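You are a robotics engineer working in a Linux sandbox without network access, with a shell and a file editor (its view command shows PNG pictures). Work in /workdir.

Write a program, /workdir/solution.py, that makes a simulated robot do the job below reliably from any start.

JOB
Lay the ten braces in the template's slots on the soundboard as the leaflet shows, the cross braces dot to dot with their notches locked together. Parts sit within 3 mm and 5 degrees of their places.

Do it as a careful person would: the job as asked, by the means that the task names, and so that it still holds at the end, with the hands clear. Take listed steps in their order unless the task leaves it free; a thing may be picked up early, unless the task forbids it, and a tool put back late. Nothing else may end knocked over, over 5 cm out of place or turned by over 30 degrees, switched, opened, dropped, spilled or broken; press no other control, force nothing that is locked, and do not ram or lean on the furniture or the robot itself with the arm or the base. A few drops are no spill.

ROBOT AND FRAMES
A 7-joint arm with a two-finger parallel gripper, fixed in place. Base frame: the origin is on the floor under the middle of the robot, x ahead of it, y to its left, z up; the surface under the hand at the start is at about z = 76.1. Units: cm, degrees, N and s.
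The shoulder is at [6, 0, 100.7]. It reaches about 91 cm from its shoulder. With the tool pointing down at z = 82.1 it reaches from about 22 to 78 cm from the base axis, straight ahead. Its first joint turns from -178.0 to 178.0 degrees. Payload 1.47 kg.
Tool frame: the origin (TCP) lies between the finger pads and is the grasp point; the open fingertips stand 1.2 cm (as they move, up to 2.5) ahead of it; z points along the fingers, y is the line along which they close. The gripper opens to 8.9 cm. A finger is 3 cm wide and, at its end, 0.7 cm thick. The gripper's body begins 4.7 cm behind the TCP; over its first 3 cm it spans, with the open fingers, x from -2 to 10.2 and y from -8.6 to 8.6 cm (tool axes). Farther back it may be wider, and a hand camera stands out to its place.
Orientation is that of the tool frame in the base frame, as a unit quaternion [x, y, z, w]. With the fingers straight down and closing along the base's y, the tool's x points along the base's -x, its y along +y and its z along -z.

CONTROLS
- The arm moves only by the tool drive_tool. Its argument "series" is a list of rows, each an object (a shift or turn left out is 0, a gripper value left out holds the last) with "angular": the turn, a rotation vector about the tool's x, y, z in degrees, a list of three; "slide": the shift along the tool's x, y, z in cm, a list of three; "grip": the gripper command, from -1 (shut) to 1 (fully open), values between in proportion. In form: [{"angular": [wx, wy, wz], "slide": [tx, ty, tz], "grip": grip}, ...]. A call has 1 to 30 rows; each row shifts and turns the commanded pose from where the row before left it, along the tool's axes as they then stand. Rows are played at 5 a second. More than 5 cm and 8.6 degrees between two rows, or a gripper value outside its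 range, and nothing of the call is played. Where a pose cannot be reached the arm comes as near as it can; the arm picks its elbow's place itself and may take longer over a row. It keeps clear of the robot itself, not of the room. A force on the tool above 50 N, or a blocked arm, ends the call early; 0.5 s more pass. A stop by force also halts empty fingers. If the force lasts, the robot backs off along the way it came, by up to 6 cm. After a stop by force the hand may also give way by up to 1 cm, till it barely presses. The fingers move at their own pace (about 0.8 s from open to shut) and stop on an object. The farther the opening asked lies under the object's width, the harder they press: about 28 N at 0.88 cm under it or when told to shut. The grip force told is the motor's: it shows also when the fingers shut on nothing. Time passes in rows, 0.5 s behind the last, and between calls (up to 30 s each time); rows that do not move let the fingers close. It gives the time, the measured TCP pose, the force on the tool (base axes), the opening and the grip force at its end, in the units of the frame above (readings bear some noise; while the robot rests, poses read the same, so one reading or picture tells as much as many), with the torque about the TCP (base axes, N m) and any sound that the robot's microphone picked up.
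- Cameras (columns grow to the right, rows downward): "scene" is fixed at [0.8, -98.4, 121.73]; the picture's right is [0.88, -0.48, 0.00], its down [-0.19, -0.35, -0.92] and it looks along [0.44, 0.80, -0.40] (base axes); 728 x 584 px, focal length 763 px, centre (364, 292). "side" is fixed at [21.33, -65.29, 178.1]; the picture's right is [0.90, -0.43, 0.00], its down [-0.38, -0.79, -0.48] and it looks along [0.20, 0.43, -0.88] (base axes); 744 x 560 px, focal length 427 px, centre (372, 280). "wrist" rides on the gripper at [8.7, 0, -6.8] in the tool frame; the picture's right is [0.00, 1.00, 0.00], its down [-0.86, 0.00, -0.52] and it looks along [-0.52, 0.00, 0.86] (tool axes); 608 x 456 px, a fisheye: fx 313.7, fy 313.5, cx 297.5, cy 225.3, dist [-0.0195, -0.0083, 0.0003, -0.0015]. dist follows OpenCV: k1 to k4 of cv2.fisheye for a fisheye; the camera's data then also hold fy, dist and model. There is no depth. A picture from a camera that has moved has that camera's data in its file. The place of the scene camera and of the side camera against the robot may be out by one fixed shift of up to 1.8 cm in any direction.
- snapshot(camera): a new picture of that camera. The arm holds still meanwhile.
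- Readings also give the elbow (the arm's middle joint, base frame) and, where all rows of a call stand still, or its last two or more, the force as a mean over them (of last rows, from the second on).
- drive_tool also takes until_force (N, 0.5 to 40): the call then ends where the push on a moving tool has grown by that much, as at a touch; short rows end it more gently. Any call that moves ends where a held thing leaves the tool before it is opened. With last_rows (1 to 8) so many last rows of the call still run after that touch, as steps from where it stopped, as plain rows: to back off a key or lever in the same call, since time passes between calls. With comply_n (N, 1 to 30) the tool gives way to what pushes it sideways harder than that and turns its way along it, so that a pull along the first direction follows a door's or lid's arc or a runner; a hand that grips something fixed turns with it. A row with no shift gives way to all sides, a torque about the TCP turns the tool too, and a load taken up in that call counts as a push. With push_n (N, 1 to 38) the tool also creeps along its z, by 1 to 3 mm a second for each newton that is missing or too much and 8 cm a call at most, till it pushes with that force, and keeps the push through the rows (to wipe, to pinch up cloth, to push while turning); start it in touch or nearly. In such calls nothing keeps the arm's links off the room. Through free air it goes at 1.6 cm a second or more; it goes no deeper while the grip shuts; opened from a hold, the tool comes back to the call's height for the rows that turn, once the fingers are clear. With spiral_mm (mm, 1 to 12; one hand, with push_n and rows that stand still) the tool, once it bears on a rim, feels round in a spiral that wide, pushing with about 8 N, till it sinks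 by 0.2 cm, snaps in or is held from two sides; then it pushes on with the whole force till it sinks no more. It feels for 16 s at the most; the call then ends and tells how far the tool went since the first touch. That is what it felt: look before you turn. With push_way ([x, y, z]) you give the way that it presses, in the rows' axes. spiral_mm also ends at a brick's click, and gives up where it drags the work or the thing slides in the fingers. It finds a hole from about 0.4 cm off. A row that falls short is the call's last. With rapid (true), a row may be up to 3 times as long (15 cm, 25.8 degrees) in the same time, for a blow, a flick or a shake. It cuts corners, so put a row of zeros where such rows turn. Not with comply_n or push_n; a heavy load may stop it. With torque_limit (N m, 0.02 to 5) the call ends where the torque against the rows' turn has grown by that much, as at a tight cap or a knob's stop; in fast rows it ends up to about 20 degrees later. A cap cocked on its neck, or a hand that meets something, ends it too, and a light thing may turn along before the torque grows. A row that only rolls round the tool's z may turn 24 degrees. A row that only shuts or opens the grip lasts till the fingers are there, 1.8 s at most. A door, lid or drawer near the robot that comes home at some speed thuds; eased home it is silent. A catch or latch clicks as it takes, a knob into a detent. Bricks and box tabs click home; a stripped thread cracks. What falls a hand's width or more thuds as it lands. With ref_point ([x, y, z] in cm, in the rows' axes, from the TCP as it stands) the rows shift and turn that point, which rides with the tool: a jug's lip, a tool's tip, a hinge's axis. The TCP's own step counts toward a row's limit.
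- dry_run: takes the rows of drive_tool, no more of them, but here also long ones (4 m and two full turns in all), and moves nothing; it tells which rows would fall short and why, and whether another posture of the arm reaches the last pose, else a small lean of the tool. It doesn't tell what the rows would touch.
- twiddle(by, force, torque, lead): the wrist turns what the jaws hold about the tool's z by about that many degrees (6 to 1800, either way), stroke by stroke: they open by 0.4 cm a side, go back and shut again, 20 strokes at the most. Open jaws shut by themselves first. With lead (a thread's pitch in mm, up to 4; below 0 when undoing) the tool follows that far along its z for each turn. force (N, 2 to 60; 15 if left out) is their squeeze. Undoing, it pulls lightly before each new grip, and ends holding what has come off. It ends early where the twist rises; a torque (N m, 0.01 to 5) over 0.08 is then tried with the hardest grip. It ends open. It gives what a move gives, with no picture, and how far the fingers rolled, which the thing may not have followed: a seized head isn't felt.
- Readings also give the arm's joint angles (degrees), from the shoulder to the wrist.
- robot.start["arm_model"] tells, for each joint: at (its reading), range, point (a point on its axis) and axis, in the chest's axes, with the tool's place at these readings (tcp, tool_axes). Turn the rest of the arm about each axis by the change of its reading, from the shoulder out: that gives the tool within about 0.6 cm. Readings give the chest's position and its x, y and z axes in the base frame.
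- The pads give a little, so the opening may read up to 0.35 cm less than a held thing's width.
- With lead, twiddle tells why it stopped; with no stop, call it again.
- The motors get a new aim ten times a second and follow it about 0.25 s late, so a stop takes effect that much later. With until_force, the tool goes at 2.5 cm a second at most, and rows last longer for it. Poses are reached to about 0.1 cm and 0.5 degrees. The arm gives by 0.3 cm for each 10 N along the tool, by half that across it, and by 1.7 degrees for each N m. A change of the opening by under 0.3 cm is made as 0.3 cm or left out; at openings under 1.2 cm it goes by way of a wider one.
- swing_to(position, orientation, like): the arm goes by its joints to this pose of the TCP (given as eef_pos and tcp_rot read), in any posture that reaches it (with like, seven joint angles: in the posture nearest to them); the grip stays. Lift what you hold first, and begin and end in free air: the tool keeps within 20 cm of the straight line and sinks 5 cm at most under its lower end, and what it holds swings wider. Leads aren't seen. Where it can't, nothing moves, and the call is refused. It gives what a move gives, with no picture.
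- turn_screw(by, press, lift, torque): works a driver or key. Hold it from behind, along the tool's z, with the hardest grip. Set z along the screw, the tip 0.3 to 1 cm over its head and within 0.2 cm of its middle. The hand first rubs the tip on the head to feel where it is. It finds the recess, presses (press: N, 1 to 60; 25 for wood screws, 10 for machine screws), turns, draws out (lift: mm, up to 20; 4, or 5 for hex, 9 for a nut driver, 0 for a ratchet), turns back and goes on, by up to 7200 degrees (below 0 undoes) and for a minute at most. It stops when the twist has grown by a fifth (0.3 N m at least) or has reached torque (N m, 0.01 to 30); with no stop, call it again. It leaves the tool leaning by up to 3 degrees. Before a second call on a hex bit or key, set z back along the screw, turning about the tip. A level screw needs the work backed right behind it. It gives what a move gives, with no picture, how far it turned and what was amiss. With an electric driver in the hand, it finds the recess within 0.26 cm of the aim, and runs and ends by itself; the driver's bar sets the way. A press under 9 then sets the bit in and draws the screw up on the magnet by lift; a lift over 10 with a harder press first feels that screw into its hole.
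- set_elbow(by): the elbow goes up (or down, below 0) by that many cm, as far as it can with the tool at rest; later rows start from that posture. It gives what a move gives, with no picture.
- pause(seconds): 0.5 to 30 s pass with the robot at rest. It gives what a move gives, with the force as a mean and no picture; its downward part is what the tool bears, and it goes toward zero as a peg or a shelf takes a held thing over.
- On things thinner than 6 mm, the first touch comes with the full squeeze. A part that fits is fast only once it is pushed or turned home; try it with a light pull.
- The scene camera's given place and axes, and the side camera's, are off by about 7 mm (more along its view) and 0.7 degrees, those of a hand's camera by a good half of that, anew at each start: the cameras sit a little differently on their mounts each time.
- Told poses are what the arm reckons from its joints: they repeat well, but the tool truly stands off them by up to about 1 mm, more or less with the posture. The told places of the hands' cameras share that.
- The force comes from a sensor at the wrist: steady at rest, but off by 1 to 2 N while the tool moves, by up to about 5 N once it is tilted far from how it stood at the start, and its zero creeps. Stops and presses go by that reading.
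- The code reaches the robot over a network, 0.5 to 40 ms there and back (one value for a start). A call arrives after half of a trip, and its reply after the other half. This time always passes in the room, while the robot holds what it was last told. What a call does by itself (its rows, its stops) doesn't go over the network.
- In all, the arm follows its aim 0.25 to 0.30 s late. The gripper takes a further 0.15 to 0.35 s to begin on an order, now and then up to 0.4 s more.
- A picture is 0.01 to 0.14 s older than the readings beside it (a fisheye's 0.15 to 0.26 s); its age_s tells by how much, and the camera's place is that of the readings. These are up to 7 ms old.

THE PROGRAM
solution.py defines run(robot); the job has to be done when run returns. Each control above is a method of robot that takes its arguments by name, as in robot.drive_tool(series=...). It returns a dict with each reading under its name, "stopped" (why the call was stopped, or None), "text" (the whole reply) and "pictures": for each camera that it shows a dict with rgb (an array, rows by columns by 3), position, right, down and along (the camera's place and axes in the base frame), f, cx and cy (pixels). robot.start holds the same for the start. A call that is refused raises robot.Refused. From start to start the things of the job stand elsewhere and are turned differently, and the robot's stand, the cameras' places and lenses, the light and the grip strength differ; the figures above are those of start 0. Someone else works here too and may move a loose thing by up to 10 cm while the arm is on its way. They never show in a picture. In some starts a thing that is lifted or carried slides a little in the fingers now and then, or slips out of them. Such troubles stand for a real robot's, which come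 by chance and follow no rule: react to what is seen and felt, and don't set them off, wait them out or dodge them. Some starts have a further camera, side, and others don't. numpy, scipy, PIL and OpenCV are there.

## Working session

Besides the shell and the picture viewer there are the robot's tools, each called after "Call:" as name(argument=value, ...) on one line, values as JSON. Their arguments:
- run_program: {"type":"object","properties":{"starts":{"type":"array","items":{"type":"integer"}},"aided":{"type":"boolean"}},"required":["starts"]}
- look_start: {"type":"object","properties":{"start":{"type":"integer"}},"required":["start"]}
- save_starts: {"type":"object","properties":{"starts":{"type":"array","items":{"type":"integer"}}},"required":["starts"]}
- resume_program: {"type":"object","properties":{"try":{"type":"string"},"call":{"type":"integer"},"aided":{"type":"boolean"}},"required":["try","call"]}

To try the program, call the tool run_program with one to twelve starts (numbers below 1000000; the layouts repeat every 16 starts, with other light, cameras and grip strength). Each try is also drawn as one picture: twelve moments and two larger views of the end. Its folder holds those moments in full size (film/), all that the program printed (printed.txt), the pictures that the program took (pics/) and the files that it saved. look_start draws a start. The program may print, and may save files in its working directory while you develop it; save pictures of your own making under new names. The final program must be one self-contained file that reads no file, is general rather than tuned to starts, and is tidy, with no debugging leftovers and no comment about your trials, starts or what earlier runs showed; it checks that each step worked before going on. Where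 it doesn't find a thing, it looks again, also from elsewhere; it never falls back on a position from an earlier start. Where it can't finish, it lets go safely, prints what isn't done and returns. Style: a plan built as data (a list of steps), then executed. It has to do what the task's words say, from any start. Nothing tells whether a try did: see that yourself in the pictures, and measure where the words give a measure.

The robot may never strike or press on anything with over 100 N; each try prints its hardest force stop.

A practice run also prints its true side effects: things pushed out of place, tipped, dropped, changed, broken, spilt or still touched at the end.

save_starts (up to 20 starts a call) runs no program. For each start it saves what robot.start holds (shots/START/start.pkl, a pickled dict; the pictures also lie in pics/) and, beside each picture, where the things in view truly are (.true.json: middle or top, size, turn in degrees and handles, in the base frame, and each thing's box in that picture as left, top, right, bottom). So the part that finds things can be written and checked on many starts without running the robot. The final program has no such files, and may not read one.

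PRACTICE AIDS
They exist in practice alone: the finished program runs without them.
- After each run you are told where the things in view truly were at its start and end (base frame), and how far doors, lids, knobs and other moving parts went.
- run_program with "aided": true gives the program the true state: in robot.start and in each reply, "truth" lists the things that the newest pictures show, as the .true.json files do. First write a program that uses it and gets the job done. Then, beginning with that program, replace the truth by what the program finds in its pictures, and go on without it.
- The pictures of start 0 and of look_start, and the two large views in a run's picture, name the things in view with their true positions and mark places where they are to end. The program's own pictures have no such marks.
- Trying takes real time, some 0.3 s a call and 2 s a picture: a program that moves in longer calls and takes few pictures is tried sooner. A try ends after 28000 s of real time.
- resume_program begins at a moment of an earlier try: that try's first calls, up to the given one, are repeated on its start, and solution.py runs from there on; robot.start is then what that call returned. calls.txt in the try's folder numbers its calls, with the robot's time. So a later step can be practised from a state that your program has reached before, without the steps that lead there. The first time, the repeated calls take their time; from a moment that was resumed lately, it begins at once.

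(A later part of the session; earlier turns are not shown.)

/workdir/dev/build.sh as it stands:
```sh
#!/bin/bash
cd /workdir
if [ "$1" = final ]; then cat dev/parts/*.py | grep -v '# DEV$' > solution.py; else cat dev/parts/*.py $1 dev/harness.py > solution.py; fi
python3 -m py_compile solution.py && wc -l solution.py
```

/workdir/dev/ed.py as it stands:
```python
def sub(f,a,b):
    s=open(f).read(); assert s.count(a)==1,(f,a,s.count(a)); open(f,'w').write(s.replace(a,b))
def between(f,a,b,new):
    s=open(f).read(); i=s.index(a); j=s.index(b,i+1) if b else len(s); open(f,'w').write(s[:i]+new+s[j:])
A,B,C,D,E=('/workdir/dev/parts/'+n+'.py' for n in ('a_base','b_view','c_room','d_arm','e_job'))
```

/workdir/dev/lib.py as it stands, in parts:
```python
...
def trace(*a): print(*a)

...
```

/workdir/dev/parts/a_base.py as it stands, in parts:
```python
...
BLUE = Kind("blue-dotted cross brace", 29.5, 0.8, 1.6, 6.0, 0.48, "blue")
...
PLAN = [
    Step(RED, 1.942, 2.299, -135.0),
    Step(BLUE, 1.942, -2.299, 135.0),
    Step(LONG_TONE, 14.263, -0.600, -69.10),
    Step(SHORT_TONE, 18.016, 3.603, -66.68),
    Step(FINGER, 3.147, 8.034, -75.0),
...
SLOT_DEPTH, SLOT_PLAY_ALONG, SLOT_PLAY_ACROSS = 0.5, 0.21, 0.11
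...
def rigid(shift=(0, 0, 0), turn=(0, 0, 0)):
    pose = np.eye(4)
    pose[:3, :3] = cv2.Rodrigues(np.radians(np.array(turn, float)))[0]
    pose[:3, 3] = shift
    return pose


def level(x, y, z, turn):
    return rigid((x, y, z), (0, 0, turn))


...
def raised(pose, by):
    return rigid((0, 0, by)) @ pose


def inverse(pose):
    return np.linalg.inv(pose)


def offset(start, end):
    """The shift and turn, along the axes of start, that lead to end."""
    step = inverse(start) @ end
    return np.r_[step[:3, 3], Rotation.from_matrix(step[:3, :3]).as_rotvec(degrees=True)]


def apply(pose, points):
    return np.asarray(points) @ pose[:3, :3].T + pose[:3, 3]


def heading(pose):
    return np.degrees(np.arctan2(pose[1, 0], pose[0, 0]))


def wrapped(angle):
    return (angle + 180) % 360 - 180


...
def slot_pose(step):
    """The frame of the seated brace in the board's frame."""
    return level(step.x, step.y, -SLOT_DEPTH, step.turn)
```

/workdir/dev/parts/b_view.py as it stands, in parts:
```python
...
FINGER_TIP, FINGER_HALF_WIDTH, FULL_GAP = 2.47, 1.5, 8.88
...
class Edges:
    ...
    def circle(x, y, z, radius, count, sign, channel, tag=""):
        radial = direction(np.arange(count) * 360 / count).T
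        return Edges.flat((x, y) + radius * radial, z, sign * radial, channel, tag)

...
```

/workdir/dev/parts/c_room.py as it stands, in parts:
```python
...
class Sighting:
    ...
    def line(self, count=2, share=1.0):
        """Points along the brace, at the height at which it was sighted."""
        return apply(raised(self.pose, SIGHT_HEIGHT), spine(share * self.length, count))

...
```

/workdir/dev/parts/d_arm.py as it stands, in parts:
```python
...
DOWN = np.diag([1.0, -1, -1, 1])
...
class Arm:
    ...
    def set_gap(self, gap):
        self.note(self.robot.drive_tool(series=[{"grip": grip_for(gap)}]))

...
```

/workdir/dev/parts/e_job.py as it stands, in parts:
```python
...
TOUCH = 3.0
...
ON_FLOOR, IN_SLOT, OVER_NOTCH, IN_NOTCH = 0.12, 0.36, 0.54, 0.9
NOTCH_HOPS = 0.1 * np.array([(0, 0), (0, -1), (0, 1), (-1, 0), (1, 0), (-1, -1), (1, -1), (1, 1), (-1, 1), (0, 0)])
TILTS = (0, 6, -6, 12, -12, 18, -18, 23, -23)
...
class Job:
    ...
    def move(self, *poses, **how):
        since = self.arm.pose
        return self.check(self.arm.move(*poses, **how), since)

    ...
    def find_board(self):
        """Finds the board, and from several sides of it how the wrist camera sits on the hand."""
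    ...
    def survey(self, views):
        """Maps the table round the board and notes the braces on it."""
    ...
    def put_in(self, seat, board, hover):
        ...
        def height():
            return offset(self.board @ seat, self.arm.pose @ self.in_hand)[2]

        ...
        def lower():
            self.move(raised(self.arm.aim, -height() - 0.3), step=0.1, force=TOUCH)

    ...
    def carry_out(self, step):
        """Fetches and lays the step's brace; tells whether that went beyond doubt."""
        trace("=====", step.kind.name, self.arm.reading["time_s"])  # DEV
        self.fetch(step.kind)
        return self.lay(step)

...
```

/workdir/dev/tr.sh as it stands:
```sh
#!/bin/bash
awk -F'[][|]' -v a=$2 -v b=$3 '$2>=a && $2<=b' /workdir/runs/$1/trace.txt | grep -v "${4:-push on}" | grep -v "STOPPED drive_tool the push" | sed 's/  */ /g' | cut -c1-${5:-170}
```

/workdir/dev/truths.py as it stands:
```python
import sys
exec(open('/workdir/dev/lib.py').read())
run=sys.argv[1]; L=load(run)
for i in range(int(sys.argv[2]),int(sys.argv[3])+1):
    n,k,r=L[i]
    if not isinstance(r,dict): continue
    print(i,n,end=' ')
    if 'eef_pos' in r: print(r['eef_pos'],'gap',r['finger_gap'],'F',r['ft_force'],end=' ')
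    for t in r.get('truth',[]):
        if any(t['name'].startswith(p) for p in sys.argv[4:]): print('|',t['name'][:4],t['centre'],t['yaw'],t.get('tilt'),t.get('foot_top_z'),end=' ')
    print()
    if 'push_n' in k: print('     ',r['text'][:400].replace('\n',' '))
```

```bash
cd /workdir; cat > dev/region.py <<'E'
import sys,glob,numpy as np,cv2
run=sys.argv[1]
fs=sorted(glob.glob(f'/workdir/runs/{run}_start*/trace.txt'))
W=330;img=np.full((W*3,W*4,3),255,np.uint8);S=700
def pan(i,title):
    o=np.array([W*(i%4)+W//2,W*(i//4)+W//2])
    for g in (-.2,-.1,0,.1,.2):
        c=(120,120,120) if g==0 else (215,215,215)
        cv2.line(img,(int(o[0]+g*S),o[1]-150),(int(o[0]+g*S),o[1]+150),c);cv2.line(img,(o[0]-150,int(o[1]+g*S)),(o[0]+150,int(o[1]+g*S)),c)
    cv2.putText(img,title,(o[0]-160,o[1]-152),0,.5,(0,0,0));return o
oa=pan(11,'all')
for i,f in enumerate(fs):
    o=pan(i,f.split('/')[-2])
    for l in open(f):
        if 'RESULT' not in l: continue
        v=[float(x) for x in l.split()[2:]]
        x,y,h,st,fz,r0,r1=v[5],v[6],v[7],v[8],v[9],v[10],v[11]
        blocked=h>0.52
        c=(0,0,255) if r1>20 else (255,0,255) if r1>3 else (0,140,255) if blocked else (0,170,0)
        for q in (o,oa): cv2.circle(img,(int(q[0]+x*S),int(q[1]-y*S)),4,c,-1)
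        if r1>3 or r0>0: print(f.split('/')[-2],l.strip())
cv2.imwrite('/tmp/region.png',img)
E
python3 dev/region.py 041; grep RESULT runs/041_start48/trace.txt | head -30
```

```text
041_start48 [130|24] RESULT 0.069 -0.091 0.09 -0.038 0.874 0.047 -0.066 0.424 1 0.2 20 15 0 76.5
041_start49 [81|21] RESULT -0.048 -0.059 -0.07 -0.069 0.914 -0.039 -0.088 0.444 1 0.3 4 0 0 76.5
041_start49 [129|21] RESULT -0.12 -0.056 -0.095 -0.014 0.904 -0.164 -0.034 0.784 1 0.0 5 34 0 76.8
041_start51 [111|18] RESULT 0.112 -0.039 0.143 0.019 0.995 0.052 -0.03 0.645 1 0.0 0 4 0 76.7
041_start51 [115|18] RESULT 0.105 0.038 0.086 0.104 0.995 0.052 0.04 0.465 0 0.2 5 0 0 76.5
041_start52 [82|21] RESULT -0.029 0.001 0.083 0.009 0.968 -0.007 0.029 0.558 1 0.5 39 41 1 76.2
041_start53 [83|18] RESULT -0.081 -0.019 -0.05 0.019 0.953 -0.107 0.02 0.543 1 0.9 39 40 0 76.6
041_start55 [105|18] RESULT -0.117 0.007 -0.183 0.024 1.044 -0.169 0.024 0.624 1 -0.2 1 0 0 76.7
041_start55 [109|18] RESULT -0.129 0.111 -0.162 0.13 0.984 -0.19 0.116 0.724 1 0.1 1 0 0 76.8
041_start55 [113|18] RESULT -0.11 0.082 -0.123 0.129 0.974 -0.183 0.123 0.734 1 0.1 1 0 1 76.7
041_start57 [66|18] RESULT 0.04 0.061 0.043 0.07 0.954 0.02 0.082 0.413 1 0.9 2 0 0 76.5
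041_start57 [74|18] RESULT -0.051 0.014 -0.026 -0.001 0.914 0.015 0.018 0.554 1 0.9 21 21 0 76.6
041_start58 [80|19] RESULT 0.043 -0.027 0.023 0.081 0.921 -0.021 0.032 0.391 1 0.4 1 0 0 76.5
041_start58 [88|19] RESULT 0.081 0.075 0.002 0.103 0.901 0.002 0.116 0.651 1 0.4 1 0 0 76.7
041_start58 [124|19] RESULT 0.138 0.115 0.079 0.209 0.911 0.016 0.201 0.721 1 0.2 7 1 0 76.8
041_start59 [85|21] RESULT -0.089 0.077 -0.222 0.093 0.99 -0.283 0.053 0.82 1 0.5 4 12 1 76.6
041_start59 [95|21] RESULT -0.061 -0.096 -0.198 -0.072 0.999 -0.173 -0.046 0.589 1 0.3 3 0 1 76.4
041_start59 [99|21] RESULT -0.108 -0.046 -0.252 -0.017 1.03 -0.273 0.003 0.66 1 1.1 37 40 1 76.5
[78|24] RESULT -0.058 -0.041 -0.059 -0.102 0.924 -0.052 -0.066 0.694 1 0.2 0 0 0 76.8
[80|24] RESULT -0.028 0.007 -0.059 -0.101 0.874 -0.038 -0.108 0.424 1 0.1 0 0 0 76.5
[82|24] RESULT 0.06 0.065 0.04 -0.045 0.884 0.026 -0.073 0.604 1 0.1 0 0 0 76.7
[84|24] RESULT -0.005 0.006 0.019 -0.052 0.954 0.005 -0.094 0.424 1 0.0 0 0 0 76.5
[86|24] RESULT -0.022 -0.039 -0.031 -0.102 0.874 -0.017 -0.073 0.444 1 0.5 0 0 0 76.5
[88|24] RESULT 0.05 0.081 0.04 0.026 0.874 0.047 0.019 0.674 1 -0.2 0 0 0 76.8
[90|24] RESULT 0.065 0.001 0.069 -0.059 0.914 0.061 -0.066 0.434 1 0.7 0 0 0 76.5
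[92|24] RESULT -0.056 0.026 -0.045 -0.059 0.904 -0.059 -0.059 0.684 1 0.2 0 0 0 76.8
[94|24] RESULT 0.031 -0.089 -0.02 -0.093 0.954 -0.002 -0.115 0.454 1 0.6 0 0 0 76.5
[96|24] RESULT 0.043 0.009 0.104 -0.066 0.884 0.076 0.005 0.634 1 -0.1 0 0 0 76.7
[98|24] RESULT 0.017 0.074 0.069 -0.003 0.944 0.054 -0.002 0.614 1 -0.3 0 0 0 76.7
[100|24] RESULT -0.023 -0.029 -0.038 -0.094 0.884 -0.009 -0.094 0.694 1 -0.1 0 0 0 76.8
[102|24] RESULT -0.079 0.065 -0.045 -0.003 0.874 -0.073 0.068 0.694 1 -0.2 0 0 0 76.8
[104|24] RESULT 0.033 -0.009 -0.03 -0.031 0.874 -0.065 -0.001 0.414 0 1.7 0 0 0 76.4
[106|24] RESULT 0.009 0.102 0.033 0.075 0.914 0.062 0.061 0.694 1 0.3 0 0 0 76.8
[108|24] RESULT 0.004 -0.086 -0.009 -0.066 0.944 0.019 -0.08 0.424 1 0.1 0 0 0 76.5
[110|24] RESULT -0.099 -0.109 -0.094 -0.066 0.884 -0.101 -0.073 0.684 1 0.6 0 0 0 76.8
[112|24] RESULT 0.071 -0.082 0.132 -0.095 0.904 0.082 -0.087 0.444 1 0.7 0 0 0 76.5
[114|24] RESULT 0.014 0.026 0.019 0.005 0.854 0.027 0.036 0.244 0 0.1 0 0 0 76.3
[116|24] RESULT -0.102 0.12 -0.073 0.153 0.885 -0.066 0.104 0.624 1 -0.8 0 0 0 76.7
[118|24] RESULT -0.117 -0.124 -0.08 -0.109 0.944 -0.115 -0.101 0.694 1 0.1 0 0 0 76.8
[120|24] RESULT 0.093 0.002 0.062 -0.01 0.904 0.083 0.012 0.624 1 -0.1 0 0 0 76.7
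[122|24] RESULT 0.135 -0.044 0.104 -0.066 0.964 0.097 -0.073 0.664 1 0.3 0 0 0 76.7
[124|24] RESULT -0.047 -0.132 0.005 -0.137 0.904 -0.059 -0.087 0.444 1 0.7 0 0 0 76.5
[126|24] RESULT 0.1 -0.051 0.118 -0.024 0.874 0.083 -0.017 0.644 1 0.1 0 0 0 76.7
[128|24] RESULT 0.093 -0.041 0.069 -0.017 0.974 0.041 -0.008 0.394 0 1.4 0 0 0 76.4
[130|24] RESULT 0.069 -0.091 0.09 -0.038 0.874 0.047 -0.066 0.424 1 0.2 20 15 0 76.5
[132|24] RESULT 0.103 0.013 0.111 0.096 0.884 0.059 0.083 0.655 1 0.2 0 0 0 76.7
[134|24] RESULT 0.029 0.02 -0.03 0.026 0.884 -0.009 0.029 0.324 0 0.2 0 0 0 76.4
[136|24] RESULT -0.118 0.034 -0.179 0.104 0.865 -0.179 0.104 0.765 1 0.0 0 1 0 76.8
```

View /tmp/region.png

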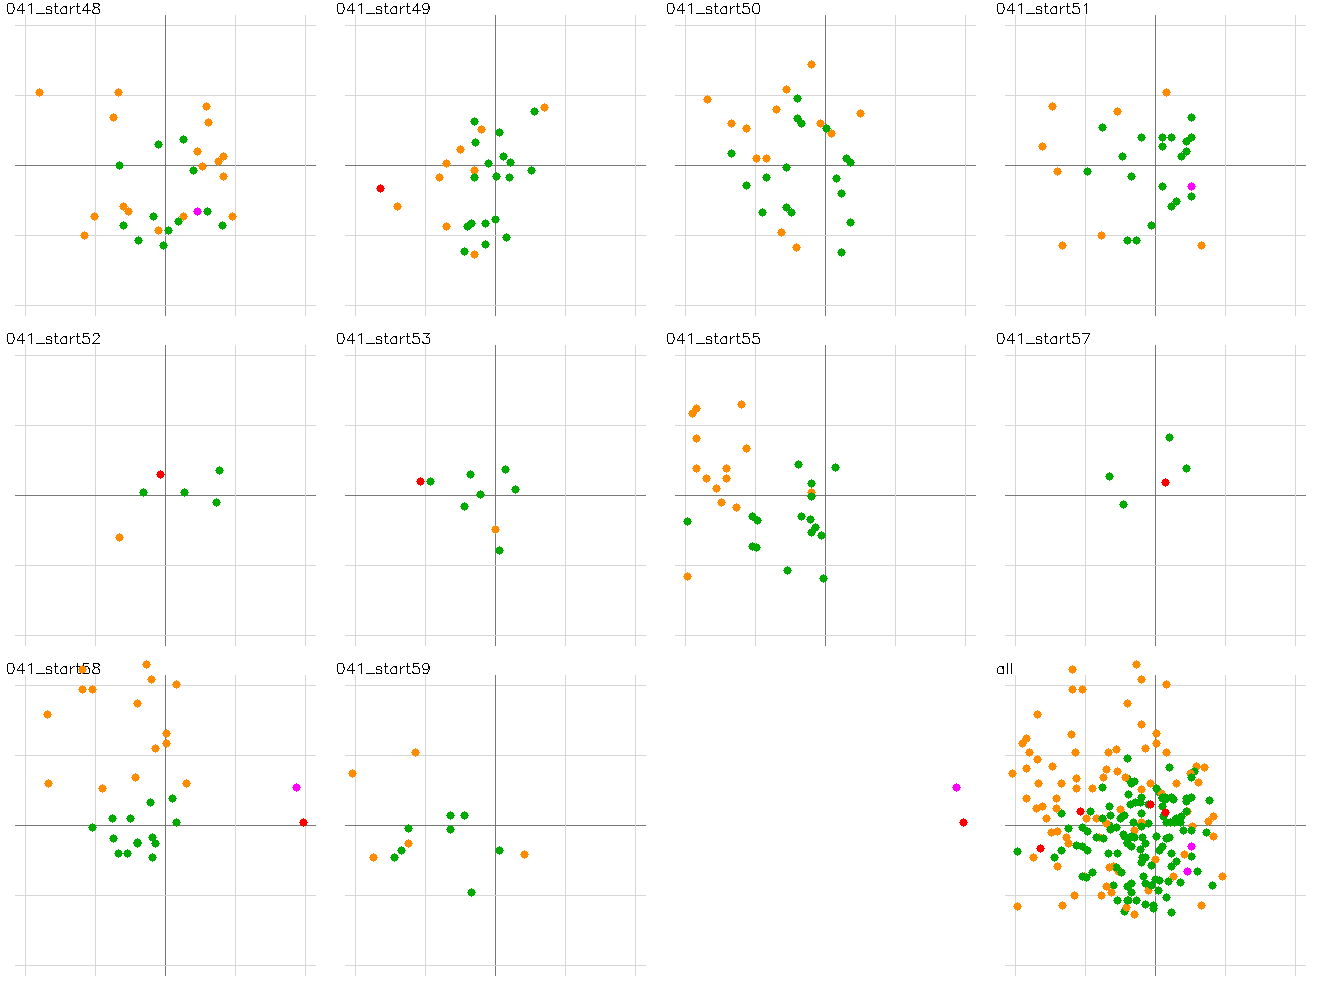

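```bash
cd /workdir; cat dev/x_tip.py dev/x_common.py; dev/tr.sh 037_start54 66 260 "push on\|same\|board seen\|sightings" 190 | head -90
```

```text
def tip_over(job, kind, way):
    job.fetch(kind)
    job.set_down(kind)
    job.fetch(kind)
    here = job.arm.pose @ job.in_hand
    brace = level(here[0, 3], here[1, 3], job.room.table[2, 3] + 0.2, heading(here))
    tool = brace @ inverse(job.in_hand)
    job.move(raised(tool, 1), tool, step=0.5)
    job.held = None
    job.arm.set_gap(5)
    job.lost_at = here[:3, 3]
    job.move(raised(job.arm.aim, kind.height - 0.2 - 0.95 - 0.2))
    job.move(nudged(job.arm.aim, (0, way * 3.6, 0, 0, 0, 0)), step=1.2)
    job.move(raised(job.arm.aim, 5))

def run(robot):
    job = Job(robot)
    job.survey(job.find_board())
    sets = [((0, 1), (1, -1), (8, 1), (3, -1)), ((2, -1), (9, -1), (8, -1), (5, 1))]
    for index, way in sets[int(robot.start["eef_pos"][1] > 0)]:
        step = PLAN[index]
        trace("=====", step.kind.name, job.arm.reading["time_s"])
        try:
            tip_over(job, step.kind, way)
            job.search(step.kind)
            if step.kind is FINGER:
                job.sightings = [s for s in job.sightings if s.misfit(step.kind) > 1 or s is job.candidates(step.kind)[0]]
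                job.search = lambda kind: None
            job.fetch(step.kind)
            job.lay(step)
        except Trouble as t:
            trace("TROUBLE", t)
            if job.held: job.set_down(step.kind)
        job.__dict__.pop("search", None)
import numpy as np, pickle, time, os
from scipy.spatial.transform import Rotation as Rot
np.set_printoptions(suppress=True,linewidth=200)
LOG=[]
class X:
    def __init__(s,robot):
        s.r=robot; s.last=robot.start
    def pose(s):
        return np.array(s.last['eef_pos']),Rot.from_quat(s.last['tcp_rot']).as_matrix()
    def drive(s,rows,**k):
        s.last=s.r.drive_tool(series=rows,**k); return s.last
    def rep(s,tag,p=None,R=None):
        p1,R1=s.pose(); L=s.last
        e='' if p is None else f"err {np.round(p1-p,2)} {np.round(np.degrees(Rot.from_matrix(R.T@R1).as_rotvec()),2)}"
        print(tag,p1,e,L['stopped'],L['joint angles'],L['time_s'],L['ft_force'],L['wrist_torque'],L['finger_gap'],L['finger_force'])
    def goto(s,p,R,step=3.0,grip=None,still=2,**k):
        p0,R0=s.pose(); p=np.array(p,float)
        w=Rot.from_matrix(R0.T@R).as_rotvec()
        n=int(max(1,np.ceil(np.linalg.norm(p-p0)/step),np.ceil(np.degrees(np.linalg.norm(w))/8)))
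        rows=[]
        for i in range(n):
            Ri=R0@Rot.from_rotvec(w*i/n).as_matrix()
            row={'angular':list(np.degrees(w)/n),'slide':list(Ri.T@(p-p0)/n)}
            if grip is not None: row['grip']=grip
            rows.append(row)
        rows+=[{'slide':[0,0,0]}]*still
        for i in range(0,len(rows),30):
            s.drive(rows[i:i+30],**k)
            if s.last['stopped']: break
        s.rep('goto',p,R)
    def grip(s,g):
        s.drive([{'grip':g}]); s.rep(f'grip {g}')
    def snap(s,tag,cam='wrist'):
        d=s.r.snapshot(camera=cam)
        LOG.append((tag,d,s.last))
        return d
    def save(s,name='log.pkl'):
        pickle.dump(LOG,open(name,'wb'))
def down(psi,pitch=0,roll=0):
    """psi: heading of the tool's x; pitch>0 turns the camera to look more straight down"""
    R0=np.diag([1.,-1,-1])
    return Rot.from_euler('z',psi,degrees=True).as_matrix()@R0@Rot.from_euler('YX',[pitch,roll],degrees=True).as_matrix()
CAM=np.array([8.66,0,-6.75]); ALONG=np.array([-0.517,0,0.856])
def look(target,dist,R):
    return np.array(target)-R@(CAM+ALONG*dist)
class Kin:
    def __init__(s,start):
        m=start['arm_model']; s.at=np.array(m['at']); s.pt=np.array(m['point'])+start['chest position']; s.ax=np.array(m['axis']); s.ax/=np.linalg.norm(s.ax,axis=1)[:,None]
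        s.tcp=np.array(m['tcp'])+start['chest position']; s.R=Rot.from_matrix(np.array(m['tool_axes']).T).as_matrix(); s.rng=np.array(m['range'])
    def fk(s,q):
        R=np.eye(3); t=np.zeros(3); pts=[]
        for a,p,d in zip(s.ax,s.pt,np.radians(np.array(q)-s.at)):
            pts.append(R@p+t)
            Ri=Rot.from_rotvec(a*d).as_matrix(); t=t+R@(p-Ri@p); R=R@Ri
        return R@s.tcp+t,R@s.R,np.array(pts)
    def ik(s,p,R):
        from scipy.optimize import least_squares
        az=np.degrees(np.arctan2(p[1],p[0]-6)); psi=np.degrees(np.arctan2(R[1,0],R[0,0]))
        q0=np.array([az,0,0,100,0,80,(az-psi+180)%360-180])
        def f(q):
            a,b,_=s.fk(q); return np.r_[a-p,20*Rot.from_matrix(R.T@b).as_rotvec(),q[2]*0.1]
        r=least_squares(f,q0); return r.x,np.abs(r.fun).max()
[66|18] DOWN blue-dotted cross brace 0 [ 0.102 -0.026 1.042 -0. 0.162 -0.01 ] [0.4, 0.0, 0.7]
[67|18] STOPPED drive_tool stopped in row 2: it sank and bears again, or is held from two sides; the commanded pose is now the measured one
[68|18] spiral [-0.095 -0.151 0.772 0.081 -0.243 -0.172] [1.2, -0.1, 0.8]
[70|18] spiral [-0.149 -0.084 0.683 -0.324 -0. -0.01 ] [-0.2, 0.6, 0.8]
[71|18] STOPPED drive_tool stopped in row 2: it sank and bears again, or is held from two sides; the commanded pose is now the measured one
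[72|18] spiral [-0.134 -0.08 0.702 -0.081 -0.081 -0.172] [0.3, 0.2, 0.9]
[76|19] seated [-0.232 -0.002 0.017 -0.159 0. -0.182] {back:1.00 dot:1.00 side:0.97}
[89|23] verify red-dotted cross brace [ 0.025 -0.045 0.361 -4.404 -0.181 0.02 ] 458 0.67
[89|23] verify blue-dotted cross brace [-0.079 0.027 0.526 0.285 -1.63 -0.094] 489 1.0
[89|23] ===== red-dotted cross brace 164.6
[101|27] fallen [41.328 27.985 78.342] [41.133 56.836 77.002]
[101|27] grasp 3.08 False [ 0. 0. -2.59 0. 0. 0. ] [-0. 0. -0.] [ 50.91 29.526 0. 106.052 -2.33 46.496 -37.835]
[108|27] closed None 0.8 [ 0.012 -0.129 0.469 0.084 -0.016 -0.263] [-2.2, -0.6, 0.7]
[110|27] set down [20.277 60.462 73.839] 60.4828197845979
[114|27] set [-0.001 0.044 -0.82 0.033 -0.511 -0.03 ]
[124|29] fallen [52.605 39.105 76.772] [23.064 39.146 76.866]
[124|29] grasp 3.1 False [ 0. 0. -2.59 0. 0. 0. ] [ 0. 0. -180.] [ 50.836 22.03 0. 120.373 0.231 37.71 50.741]
[132|29] closed None 1.36 [-0.014 -0.174 -0.381 -0.115 0.068 -0.195] [1.2, 3.7, 0.3]
[134|29] STOPPED drive_tool stopped in row 4: the held thing left the tool; the commanded pose is now the measured one
[134|29] TROUBLE Trouble('it slipped out of the fingers') 
[134|29] ===== red-dotted cross brace 239.3
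[147|33] fallen [52.61 39.1 76.767] [23.069 39.111 76.782]
[147|33] grasp 3.1 False [ 0. 0. -2.59 0. 0. 0. ] [ -0. -0. -180.] [ 50.858 22.014 0. 120.518 0.038 37.484 50.858]
[155|33] closed None 1.32 [ 0.029 -0.224 -0.466 0. 0.374 -0.252] [1.9, 4.7, 0.3]
[157|33] STOPPED drive_tool stopped in row 3: the held thing left the tool; the commanded pose is now the measured one
[157|33] TROUBLE Trouble('it slipped out of the fingers') 
[157|33] ===== red-dotted cross brace 271.9
[170|37] fallen [52.667 39.099 76.793] [23.185 39.134 76.904]
[170|37] grasp 3.1 False [ 0. 0. -2.59 0. 0. 0. ] [ 0. -0. -180.] [ 50.74 22.081 0. 120.223 0.272 37.83 50.601]
[178|37] closed None 1.32 [-0.017 -0.243 -0.391 -0.344 0.216 -0.068] [1.0, 3.1, 0.3]
[179|37] STOPPED drive_tool stopped in row 5: the held thing left the tool; the commanded pose is now the measured one
[179|37] TROUBLE Trouble('it slipped out of the fingers') 
[179|37] ===== red-dotted cross brace 303.4
[193|41] fallen [52.716 39.043 76.889] [23.033 39.052 76.82 ]
[193|41] grasp 3.1 False [ 0. 0. -2.59 0. 0. 0. ] [ -0. 0. -180.] [ 50.829 21.824 0. 120.68 -0.172 37.409 50.992]
[201|41] closed None 1.01 [ 0.023 -0.393 -0.805 0.459 0.324 -0.362] [-0.2, 4.0, 5.5]
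[202|41] STOPPED drive_tool stopped in row 5: the held thing left the tool; the commanded pose is now the measured one
[202|41] TROUBLE Trouble('it slipped out of the fingers') 
[202|41] ===== red-dotted cross brace 336.6
[203|41] STOPPED drive_tool stopped in row 1: the force on the tool passed its limit at 50 N (the readings are from after the stop); the commanded pose is now the measured one
[204|41] STOPPED swing_to the force on the tool passed its limit at 50 N (the readings are from after the stop); the commanded pose is now the measured one
[204|41] TROUBLE Trouble('the arm was stopped on its way: the force on the tool passed its limit at 50 N (the readings are from after the stop); the commanded pose is now the measured one') 
[204|41] ===== red-dotted cross brace 337.8
[218|45] fallen [52.749 39.124 76.77 ] [23.151 39.164 76.859]
[218|45] grasp 3.1 False [ 0. 0. -2.59 0. 0. 0. ] [ 0. -0. -180.] [ 50.75 22.162 0. 120.173 0.218 37.771 50.663]
[226|45] closed None 1.36 [ 0.001 -0.176 -0.436 -0.115 0.173 -0.078] [1.5, 3.3, 0.3]
[228|45] STOPPED drive_tool stopped in row 4: the held thing left the tool; the commanded pose is now the measured one
[228|45] TROUBLE Trouble('it slipped out of the fingers') 
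[228|45] ===== red-dotted cross brace 371.5
[241|49] fallen [52.659 39.092 76.794] [23.112 39.131 76.856]
[241|49] grasp 3.1 False [ 0. 0. -2.59 0. 0. 0. ] [ 0. -0. -180.] [ 50.797 22.033 0. 120.366 0.152 37.674 50.761]
[249|49] closed None 1.36 [-0.032 -0.198 -0.405 -0.115 0.12 -0.191] [1.2, 3.7, 0.5]
[251|49] STOPPED drive_tool stopped in row 4: the held thing left the tool; the commanded pose is now the measured one
[251|49] TROUBLE Trouble('it slipped out of the fingers') 
[251|49] ===== red-dotted cross brace 402.8
```

```bash
cd /workdir; python3 dev/truths.py 037_start54 170 215 red | cut -c1-200
```

```text
170 snapshot | red- [37.8, 39.2, 76.9] 0.0 38 [76.0, 77.8] 
171 swing_to [37.93, 39.13, 88.76] gap 8.88 F [0.1, -0.5, 0.3] | red- [37.8, 39.2, 76.9] 0.0 38 [76.0, 77.8] 
172 pause [37.93, 39.12, 88.78] gap 8.88 F [0.0, -0.5, 0.1] | red- [37.8, 39.2, 76.9] 0.0 38 [76.0, 77.8] 
173 drive_tool [37.93, 39.12, 88.78] gap 2.65 F [0.0, -0.4, 0.4] | red- [37.8, 39.2, 76.9] 0.0 38 [76.0, 77.8] 
174 drive_tool [37.99, 39.09, 82.8] gap 2.65 F [0.5, 0.1, 0.2] | red- [37.8, 39.2, 76.9] 0.0 38 [76.0, 77.8] 
175 drive_tool [37.91, 39.11, 81.0] gap 2.65 F [0.5, -0.3, 0.3] | red- [37.8, 39.2, 76.9] 0.0 38 [76.0, 77.8] 
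176 drive_tool [37.92, 39.15, 79.07] gap 2.65 F [0.0, -0.7, 0.9] | red- [37.8, 39.2, 76.9] 0.0 38 [76.0, 77.8] 
177 drive_tool [37.94, 39.13, 79.16] gap 2.65 F [0.2, -0.3, 0.5] | red- [37.8, 39.2, 76.9] 0.0 38 [76.0, 77.8] 
178 drive_tool [37.92, 39.36, 79.18] gap 1.32 F [1.0, 3.1, 0.3] | red- [37.8, 39.2, 76.9] 0.0 38 [76.0, 77.8] 
179 drive_tool [37.85, 39.05, 80.06] gap 0.0 F [-0.2, -0.4, -0.2] | red- [37.8, 39.2, 76.9] 0.0 73 [76.3, 77.5] 
180 drive_tool [37.85, 39.0, 81.29] gap 0.0 F [0.2, -0.8, 0.6] | red- [37.8, 39.2, 76.9] 0.0 61 [76.1, 77.6] 
181 swing_to [35.76, 36.68, 99.69] gap 0.0 F [0.6, -0.7, 0.6] | red- [37.8, 39.2, 76.9] 0.0 61 [76.1, 77.6] 
182 pause [35.79, 36.71, 99.67] gap 0.0 F [0.6, -0.2, 0.3] | red- [37.8, 39.2, 76.9] 0.0 61 [76.1, 77.6] 
183 drive_tool [35.78, 36.71, 99.67] gap 8.88 F [0.6, -0.3, 0.4] | red- [37.8, 39.2, 76.9] 0.0 61 [76.1, 77.6] 
184 snapshot | red- [37.8, 39.2, 76.9] 0.0 61 [76.1, 77.6] 
185 swing_to [35.63, 36.34, 95.65] gap 8.88 F [0.7, -0.6, 0.1] | red- [37.8, 39.2, 76.9] 0.0 61 [76.1, 77.6] 
186 pause [35.64, 36.36, 95.67] gap 8.88 F [0.6, -0.7, 0.1] | red- [37.8, 39.2, 76.9] 0.0 61 [76.1, 77.6] 
187 snapshot | red- [37.8, 39.2, 76.9] 0.0 61 [76.1, 77.6] 
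188 swing_to [35.78, 28.6, 93.29] gap 8.88 F [0.6, -0.5, 0.4] | red- [37.8, 39.2, 76.9] 0.0 61 [76.1, 77.6] 
189 pause [35.79, 28.64, 93.29] gap 8.88 F [0.6, -0.7, 0.4] | red- [37.8, 39.2, 76.9] 0.0 61 [76.1, 77.6] 
190 snapshot | red- [37.8, 39.2, 76.9] 0.0 61 [76.1, 77.6] 
191 swing_to [36.46, 44.0, 93.26] gap 8.88 F [0.2, -0.5, 0.4] | red- [37.8, 39.2, 76.9] 0.0 61 [76.1, 77.6] 
192 pause [36.46, 44.01, 93.27] gap 8.88 F [0.2, -0.2, 0.4] | red- [37.8, 39.2, 76.9] 0.0 61 [76.1, 77.6] 
193 snapshot | red- [37.8, 39.2, 76.9] 0.0 61 [76.1, 77.6] 
194 swing_to [37.83, 39.02, 88.8] gap 8.88 F [0.3, -0.3, 0.4] | red- [37.8, 39.2, 76.9] 0.0 61 [76.1, 77.6] 
195 pause [37.83, 39.02, 88.79] gap 8.88 F [0.3, -0.2, 0.2] | red- [37.8, 39.2, 76.9] 0.0 61 [76.1, 77.6] 
196 drive_tool [37.83, 39.02, 88.8] gap 2.73 F [0.4, -0.3, 0.2] | red- [37.8, 39.2, 76.9] 0.0 61 [76.1, 77.6] 
197 drive_tool [37.82, 39.04, 82.77] gap 2.73 F [0.1, -0.3, 0.5] | red- [37.8, 39.2, 76.9] 0.0 61 [76.1, 77.6] 
198 drive_tool [37.8, 39.04, 81.04] gap 2.73 F [0.2, -0.6, 0.2] | red- [37.8, 39.2, 76.9] 0.0 61 [76.1, 77.6] 
199 drive_tool [37.88, 39.1, 79.07] gap 2.73 F [0.3, -0.8, 0.8] | red- [37.8, 39.2, 76.9] 0.0 61 [76.1, 77.6] 
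200 drive_tool [37.87, 39.08, 79.15] gap 2.73 F [0.1, -0.6, 0.5] | red- [37.8, 39.2, 76.9] 0.0 61 [76.1, 77.6] 
201 drive_tool [37.89, 39.44, 79.6] gap 1.01 F [-0.2, 4.0, 5.5] | red- [37.8, 39.2, 76.9] 0.0 38 [76.0, 77.8] 
202 drive_tool [37.94, 38.88, 80.43] gap 0.0 F [0.4, 0.0, 1.6] | red- [37.8, 39.2, 76.9] 0.0 39 [76.0, 77.8] 
203 drive_tool [37.71, 38.76, 80.1] gap 0.0 F [-4.6, -14.7, 14.5] | red- [37.8, 39.2, 76.9] 0.0 36 [76.0, 77.8] 
204 swing_to [37.67, 38.78, 80.19] gap 0.0 F [-5.1, -11.4, 15.2] | red- [37.8, 39.2, 77.0] 0.0 34 [76.1, 77.8] 
205 drive_tool [37.72, 38.64, 81.32] gap 0.0 F [0.2, -0.6, 0.7] | red- [37.8, 39.2, 76.9] 0.0 40 [76.0, 77.8] 
206 swing_to [35.73, 36.78, 99.7] gap 0.0 F [0.5, -0.7, 0.5] | red- [37.8, 39.2, 76.9] 0.0 40 [76.0, 77.8] 
207 pause [35.75, 36.79, 99.7] gap 0.0 F [0.4, -0.4, 0.5] | red- [37.8, 39.2, 76.9] 0.0 40 [76.0, 77.8] 
208 drive_tool [35.75, 36.79, 99.7] gap 8.88 F [0.4, -0.4, 0.4] | red- [37.8, 39.2, 76.9] 0.0 40 [76.0, 77.8] 
209 snapshot | red- [37.8, 39.2, 76.9] 0.0 40 [76.0, 77.8] 
210 swing_to [35.71, 36.41, 95.58] gap 8.88 F [0.6, -0.5, 0.7] | red- [37.8, 39.2, 76.9] 0.0 40 [76.0, 77.8] 
211 pause [35.7, 36.43, 95.63] gap 8.88 F [0.6, -0.3, 0.6] | red- [37.8, 39.2, 76.9] 0.0 40 [76.0, 77.8] 
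212 snapshot | red- [37.8, 39.2, 76.9] 0.0 40 [76.0, 77.8] 
213 swing_to [35.73, 28.66, 93.28] gap 8.88 F [0.3, -0.5, 0.8] | red- [37.8, 39.2, 76.9] 0.0 40 [76.0, 77.8] 
214 pause [35.72, 28.71, 93.33] gap 8.88 F [0.7, -0.4, 0.3] | red- [37.8, 39.2, 76.9] 0.0 40 [76.0, 77.8] 
215 snapshot | red- [37.8, 39.2, 76.9] 0.0 40 [76.0, 77.8] 
```

```bash
cd /workdir; python3 - <<'E'
exec(open('/workdir/dev/ed.py').read())
sub(E,'NOTCH_HOPS = 0.1 * np.array([(0, 0), (0, -1), (0, 1), (-1, 0), (1, 0), (-1, -1), (1, -1), (1, 1), (-1, 1), (0, 0)])',
 'NOTCH_HOPS = 0.04 * np.array([(0, 0), (0, -1), (-1, 0), (1, 0), (0, 1), (0, -2), (-2, -1), (2, -1), (0, 2), (0, 0)])')
sub(E,'self.move(raised(self.arm.aim, -height() - 0.3), step=0.1, force=TOUCH)','self.move(raised(self.arm.aim, -height() - 0.3), step=0.06 if self.held is BLUE else 0.1, force=TOUCH)')
E
cat > dev/x_lean.py <<'E'

def run(robot):
    job = Job(robot)
    job.survey(job.find_board())
    arm = job.arm
    rng = np.random.default_rng(int(abs(robot.start["eef_pos"][0] * 100 + robot.start["eef_pos"][1] * 1e4)))
    step = PLAN[0]
    job.carry_out(step)
    def T():
        t = [t for t in arm.reading['truth'] if t['name'].startswith('red')]
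        return t and (t[0]['tilt'], t[0]['foot_top_z'], round(float(apply(inverse(seat), t[0]['centre'])[1]), 2))
    seat = job.board @ slot_pose(step)
    if abs(wrapped(heading(seat) - heading(arm.pose))) > 90: seat = seat @ level(0, 0, 0, 180)
    def at(y, h): return seat @ rigid((0, y, SLOT_DEPTH + h + FINGER_TIP)) @ DOWN
    way = rng.choice([-1, 1]); variant = int(rng.integers(4))
    arm.set_gap(3)
    job.move(at(0, 3)); 
    for far in (1.5, 1.7, 1.9, 2.1):
        job.move(at(0, 0.85), step=0.5)
        st = job.move(at(way * far, 0.85), step=0.2, force=10)
        job.move(at(way * 0.3, 0.85), at(way * 0.3, 3))
        trace("pushed", way, far, bool(st), T())
        if T()[0] > 30: break
    for rep in range(3):
        arm.set_gap(2.7)
        job.move(at(way * 0.2, 2))
        job.move(at(way * 0.2, -0.4), step=0.1, force=3); job.move(raised(arm.aim, 0.12))
        arm.set_gap(0)
        trace("closed", arm.gap, offset(seat, arm.pose)[:3], T())
        if T()[0] > 80 or T()[0] < 10: break
        if variant == 0:
            st = job.move(rigid(seat[:3, :3] @ (0, way * 1.6, 0.9)) @ arm.aim, step=0.2, force=20)
            trace("E", bool(st), arm.gap, T())
            arm.set_gap(2.7)
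        else:
            h = (0.35, 0.55, 0.7)[variant - 1]
            arm.set_gap(3.5)
            job.move(at(way * 0.2, h))
            st = job.move(at(way * (1.75 + 0.8), h), step=0.2, force=15)
            trace("B", h, bool(st), offset(seat, arm.pose)[:3], T())
            job.move(rigid(seat[:3, :3] @ (0, -way * 0.4, 0)) @ arm.aim)
        job.move(raised(arm.aim, 3))
        trace("after", T())
        if T()[0] > 80: break
E
dev/build.sh dev/x_lean.py
```

```text
1859 solution.py
```

Call:
run_program(starts=[48,49,50,51,52,53,55,57], aided=true)

```text
start 48: the program ran to its end; ended at 129 s after 73 calls; force stops 0; side effects: none; picture: runs/042_start48/film.png
truly, at the start (base frame, cm): red-dotted cross brace middle [46.1, 29.1, 74.8], turned -7.0 degrees; blue-dotted cross brace middle [37.8, 22.1, 74.8], turned 10.0 degrees; long tone bar middle [45.5, 45.5, 74.7], turned 54.0 degrees; short tone bar middle [57.5, -46.6, 74.7], turned -170.0 degrees; wide transverse brace middle [35.1, -35.6, 74.8], turned -7.0 degrees; narrow transverse brace middle [70.9, -33.5, 74.7], turned 26.0 degrees; finger brace middle [40.3, -56.9, 74.7], turned 50.0 degrees; finger brace middle [25.9, -41.3, 74.7], turned 145.0 degrees; finger brace middle [39.9, -50.9, 74.7], turned 95.0 degrees; finger brace middle [30.3, -30.3, 74.7], turned -36.0 degrees
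truly, at the end (base frame, cm): red-dotted cross brace middle [39.4, -4.0, 76.9], turned -45.0 degrees; blue-dotted cross brace middle [37.8, 22.1, 74.8], turned 10.0 degrees; long tone bar middle [45.5, 45.5, 74.7], turned 54.0 degrees; short tone bar middle [57.5, -46.6, 74.7], turned -170.0 degrees; wide transverse brace middle [35.1, -35.6, 74.8], turned -7.0 degrees; narrow transverse brace middle [70.9, -33.5, 74.7], turned 26.0 degrees; finger brace middle [40.3, -56.9, 74.7], turned 50.0 degrees; finger brace middle [25.9, -41.3, 74.7], turned 145.0 degrees; finger brace middle [39.9, -50.9, 74.7], turned 95.0 degrees; finger brace middle [30.3, -30.3, 74.7], turned -36.0 degrees; leaflet middle [75.8, 1.8, 87.3], turned -77.0 degrees

start 49: the program ran to its end; ended at 153 s after 90 calls; force stops 0; side effects: none; picture: runs/042_start49/film.png
truly, at the start (base frame, cm): red-dotted cross brace middle [12.0, 51.3, 74.8], turned 40.0 degrees; blue-dotted cross brace middle [17.6, 64.5, 74.8], turned 48.0 degrees; long tone bar middle [6.1, 71.6, 74.7], turned -51.0 degrees; short tone bar middle [74.6, 0.1, 74.7], turned -159.0 degrees; wide transverse brace middle [67.6, 23.9, 74.8], turned 54.0 degrees; narrow transverse brace middle [53.2, 0.0, 74.7], turned -13.0 degrees; finger brace middle [78.7, 22.2, 74.7], turned 8.0 degrees; finger brace middle [28.8, 21.5, 74.7], turned 31.0 degrees; finger brace middle [50.8, 10.7, 74.7], turned -155.0 degrees; finger brace middle [34.0, 14.6, 74.7], turned -51.0 degrees
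truly, at the end (base frame, cm): red-dotted cross brace middle [34.3, 35.1, 76.9], turned 0.0 degrees; blue-dotted cross brace middle [17.6, 64.5, 74.8], turned 48.0 degrees; long tone bar middle [6.1, 71.6, 74.7], turned -51.0 degrees; short tone bar middle [74.6, 0.1, 74.7], turned -159.0 degrees; wide transverse brace middle [67.6, 23.9, 74.8], turned 54.0 degrees; narrow transverse brace middle [53.2, 0.0, 74.7], turned -13.0 degrees; finger brace middle [78.7, 22.2, 74.7], turned 8.0 degrees; finger brace middle [28.8, 21.5, 74.7], turned 31.0 degrees; finger brace middle [50.8, 10.7, 74.7], turned -155.0 degrees; finger brace middle [34.0, 14.6, 74.7], turned -51.0 degrees; leaflet middle [60.1, 61.1, 87.3], turned -30.0 degrees

start 50: the program ran to its end; ended at 154 s after 86 calls; force stops 0; side effects: none; picture: runs/042_start50/film.png
truly, at the start (base frame, cm): red-dotted cross brace middle [50.6, 24.1, 74.8], turned -171.0 degrees; blue-dotted cross brace middle [52.1, 17.7, 74.8], turned -175.0 degrees; long tone bar middle [52.2, 38.8, 74.7], turned 135.0 degrees; short tone bar middle [34.0, -53.6, 74.7], turned 50.0 degrees; wide transverse brace middle [60.4, -40.0, 74.8], turned 157.0 degrees; narrow transverse brace middle [30.4, -41.5, 74.7], turned 154.0 degrees; finger brace middle [46.9, -37.1, 74.7], turned 56.0 degrees; finger brace middle [44.9, -46.4, 74.7], turned -56.0 degrees; finger brace middle [46.4, -62.6, 74.7], turned 165.0 degrees; finger brace middle [52.5, -55.2, 74.7], turned -3.0 degrees; leaflet middle [75.3, -8.7, 87.3], turned -90.0 degrees
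truly, at the end (base frame, cm): red-dotted cross brace middle [39.4, -9.0, 76.9], turned -45.0 degrees; blue-dotted cross brace middle [52.1, 17.7, 74.8], turned -175.0 degrees; long tone bar middle [52.2, 38.8, 74.7], turned 135.0 degrees; short tone bar middle [34.0, -53.6, 74.7], turned 50.0 degrees; wide transverse brace middle [60.4, -40.0, 74.8], turned 157.0 degrees; narrow transverse brace middle [30.4, -41.5, 74.7], turned 154.0 degrees; finger brace middle [46.9, -37.1, 74.7], turned 56.0 degrees; finger brace middle [44.9, -46.4, 74.7], turned -56.0 degrees; finger brace middle [46.4, -62.6, 74.7], turned 165.0 degrees; finger brace middle [52.5, -55.2, 74.7], turned -3.0 degrees; leaflet middle [75.3, -8.7, 87.3], turned -90.0 degrees

start 51: the program ran to its end; ended at 150 s after 90 calls; force stops 0; side effects: none; picture: runs/042_start51/film.png
truly, at the start (base frame, cm): red-dotted cross brace middle [49.1, 32.2, 74.8], turned -1.0 degrees; blue-dotted cross brace middle [53.4, 39.3, 74.8], turned 6.0 degrees; long tone bar middle [64.5, 52.6, 74.7], turned 96.0 degrees; short tone bar middle [44.4, -29.8, 74.7], turned -164.0 degrees; wide transverse brace middle [66.7, -29.5, 74.8], turned -147.0 degrees; narrow transverse brace middle [48.6, -39.9, 74.7], turned -7.0 degrees; finger brace middle [29.8, -3.0, 74.7], turned -31.0 degrees; finger brace middle [32.4, -21.3, 74.7], turned 107.0 degrees; finger brace middle [68.3, -42.4, 74.7], turned 124.0 degrees; finger brace middle [30.3, -43.4, 74.7], turned 87.0 degrees
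truly, at the end (base frame, cm): red-dotted cross brace middle [44.1, 5.5, 76.9], turned -45.0 degrees; blue-dotted cross brace middle [53.4, 39.3, 74.8], turned 6.0 degrees; long tone bar middle [64.5, 52.6, 74.7], turned 96.0 degrees; short tone bar middle [44.4, -29.8, 74.7], turned -164.0 degrees; wide transverse brace middle [66.7, -29.5, 74.8], turned -147.0 degrees; narrow transverse brace middle [48.6, -39.9, 74.7], turned -7.0 degrees; finger brace middle [29.8, -3.0, 74.7], turned -31.0 degrees; finger brace middle [32.4, -21.3, 74.7], turned 107.0 degrees; finger brace middle [68.3, -42.4, 74.7], turned 124.0 degrees; finger brace middle [30.3, -43.4, 74.7], turned 87.0 degrees; leaflet middle [80.3, 1.4, 87.3], turned -79.0 degrees

start 52: the program ran to its end; ended at 137 s after 80 calls; force stops 1, the hardest at 50 N; side effects: none; picture: runs/042_start52/film.png
truly, at the start (base frame, cm): red-dotted cross brace middle [24.0, 50.3, 74.8], turned 45.0 degrees; blue-dotted cross brace middle [19.1, 51.8, 74.8], turned 45.0 degrees; long tone bar middle [19.3, 70.9, 74.7], turned -79.0 degrees; short tone bar middle [83.2, 13.4, 74.7], turned -153.0 degrees; wide transverse brace middle [65.4, 10.8, 74.8], turned 40.0 degrees; narrow transverse brace middle [59.8, -3.3, 74.7], turned -51.0 degrees; finger brace middle [36.0, 14.5, 74.7], turned -80.0 degrees; finger brace middle [56.9, -7.6, 74.7], turned 159.0 degrees; finger brace middle [41.6, 6.6, 74.7], turned 153.0 degrees; finger brace middle [82.6, 3.6, 74.7], turned -55.0 degrees; leaflet middle [66.9, 45.2, 87.3], turned -48.0 degrees
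truly, at the end (base frame, cm): red-dotted cross brace middle [41.3, 28.6, 76.9], turned 0.0 degrees; blue-dotted cross brace middle [19.1, 51.8, 74.8], turned 45.0 degrees; long tone bar middle [19.3, 70.9, 74.7], turned -79.0 degrees; short tone bar middle [83.2, 13.4, 74.7], turned -153.0 degrees; wide transverse brace middle [65.4, 10.8, 74.8], turned 40.0 degrees; narrow transverse brace middle [59.8, -3.3, 74.7], turned -51.0 degrees; finger brace middle [36.0, 14.5, 74.7], turned -80.0 degrees; finger brace middle [56.9, -7.6, 74.7], turned 159.0 degrees; finger brace middle [41.6, 6.6, 74.7], turned 153.0 degrees; finger brace middle [82.6, 3.6, 74.7], turned -55.0 degrees; leaflet middle [66.9, 45.2, 87.3], turned -48.0 degrees

start 53: the program ran to its end; ended at 153 s after 88 calls; force stops 0; side effects: none; picture: runs/042_start53/film.png
truly, at the start (base frame, cm): red-dotted cross brace middle [42.1, 18.2, 74.8], turned -172.0 degrees; blue-dotted cross brace middle [41.0, 24.1, 74.8], turned -3.0 degrees; long tone bar middle [54.3, 35.0, 74.7], turned -36.0 degrees; short tone bar middle [56.1, -57.4, 74.7], turned -120.0 degrees; wide transverse brace middle [49.5, -37.8, 74.8], turned 2.0 degrees; narrow transverse brace middle [66.9, -49.8, 74.7], turned 103.0 degrees; finger brace middle [37.6, -44.4, 74.7], turned -84.0 degrees; finger brace middle [28.2, -45.8, 74.7], turned -88.0 degrees; finger brace middle [41.4, -47.1, 74.7], turned 72.0 degrees; finger brace middle [25.2, -38.8, 74.7], turned 77.0 degrees; leaflet middle [76.8, -18.8, 87.3], turned -84.0 degrees
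truly, at the end (base frame, cm): red-dotted cross brace middle [39.5, -9.1, 76.9], turned -45.0 degrees; blue-dotted cross brace middle [41.0, 24.1, 74.8], turned -3.0 degrees; long tone bar middle [54.3, 35.0, 74.7], turned -36.0 degrees; short tone bar middle [56.1, -57.4, 74.7], turned -120.0 degrees; wide transverse brace middle [49.5, -37.8, 74.8], turned 2.0 degrees; narrow transverse brace middle [66.9, -49.8, 74.7], turned 103.0 degrees; finger brace middle [37.6, -44.4, 74.7], turned -84.0 degrees; finger brace middle [28.2, -45.8, 74.7], turned -88.0 degrees; finger brace middle [41.4, -47.1, 74.7], turned 72.0 degrees; finger brace middle [25.2, -38.8, 74.7], turned 77.0 degrees; leaflet middle [76.8, -18.8, 87.3], turned -84.0 degrees

start 55: the program ran to its end; ended at 162 s after 85 calls; force stops 1, the hardest at 50 N; side effects: none; picture: runs/042_start55/film.png
truly, at the start (base frame, cm): red-dotted cross brace middle [40.5, 35.0, 74.8], turned 0.0 degrees; blue-dotted cross brace middle [42.6, 31.8, 74.8], turned 178.0 degrees; long tone bar middle [40.9, 44.4, 74.7], turned 170.0 degrees; short tone bar middle [64.0, -36.8, 74.7], turned -128.0 degrees; wide transverse brace middle [37.9, -46.3, 74.8], turned -172.0 degrees; narrow transverse brace middle [38.1, -25.8, 74.7], turned -4.0 degrees; finger brace middle [29.1, -31.9, 74.7], turned -78.0 degrees; finger brace middle [50.2, -28.8, 74.7], turned -132.0 degrees; finger brace middle [47.1, -21.8, 74.7], turned 9.0 degrees; finger brace middle [26.8, -23.8, 74.7], turned 31.0 degrees; leaflet middle [71.1, 16.0, 87.3], turned -86.0 degrees
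truly, at the end (base frame, cm): red-dotted cross brace middle [39.5, 6.0, 76.9], turned -45.0 degrees; blue-dotted cross brace middle [42.6, 31.8, 74.8], turned 178.0 degrees; long tone bar middle [40.9, 44.4, 74.7], turned 170.0 degrees; short tone bar middle [64.0, -36.8, 74.7], turned -128.0 degrees; wide transverse brace middle [37.9, -46.3, 74.8], turned -172.0 degrees; narrow transverse brace middle [38.1, -25.8, 74.7], turned -4.0 degrees; finger brace middle [29.1, -31.9, 74.7], turned -78.0 degrees; finger brace middle [50.2, -28.8, 74.7], turned -132.0 degrees; finger brace middle [47.1, -21.8, 74.7], turned 9.0 degrees; finger brace middle [26.8, -23.8, 74.7], turned 31.0 degrees; leaflet middle [71.1, 16.0, 87.3], turned -86.0 degrees

start 57: the program ran to its end; ended at 142 s after 81 calls; force stops 0; side effects: none; picture: runs/042_start57/film.png
truly, at the start (base frame, cm): red-dotted cross brace middle [14.8, 59.3, 74.8], turned -134.0 degrees; blue-dotted cross brace middle [15.8, 68.1, 74.8], turned 40.0 degrees; long tone bar middle [4.6, 71.4, 74.7], turned -127.0 degrees; short tone bar middle [62.7, 2.1, 74.7], turned 41.0 degrees; wide transverse brace middle [62.0, 8.2, 74.8], turned 46.0 degrees; narrow transverse brace middle [71.1, 38.2, 74.7], turned 53.0 degrees; finger brace middle [61.3, 18.3, 74.7], turned -23.0 degrees; finger brace middle [32.9, 15.2, 74.7], turned 139.0 degrees; finger brace middle [53.7, 13.5, 74.7], turned 41.0 degrees; finger brace middle [72.8, 3.9, 74.7], turned 35.0 degrees
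truly, at the end (base frame, cm): red-dotted cross brace middle [34.3, 35.7, 76.9], turned 0.0 degrees; blue-dotted cross brace middle [15.8, 68.1, 74.8], turned 40.0 degrees; long tone bar middle [4.6, 71.4, 74.7], turned -127.0 degrees; short tone bar middle [62.7, 2.1, 74.7], turned 41.0 degrees; wide transverse brace middle [62.0, 8.2, 74.8], turned 46.0 degrees; narrow transverse brace middle [71.1, 38.2, 74.7], turned 53.0 degrees; finger brace middle [61.3, 18.3, 74.7], turned -23.0 degrees; finger brace middle [32.9, 15.2, 74.7], turned 139.0 degrees; finger brace middle [53.7, 13.5, 74.7], turned 41.0 degrees; finger brace middle [72.8, 3.9, 74.7], turned 35.0 degrees; leaflet middle [56.1, 65.6, 87.3], turned -37.0 degrees
```

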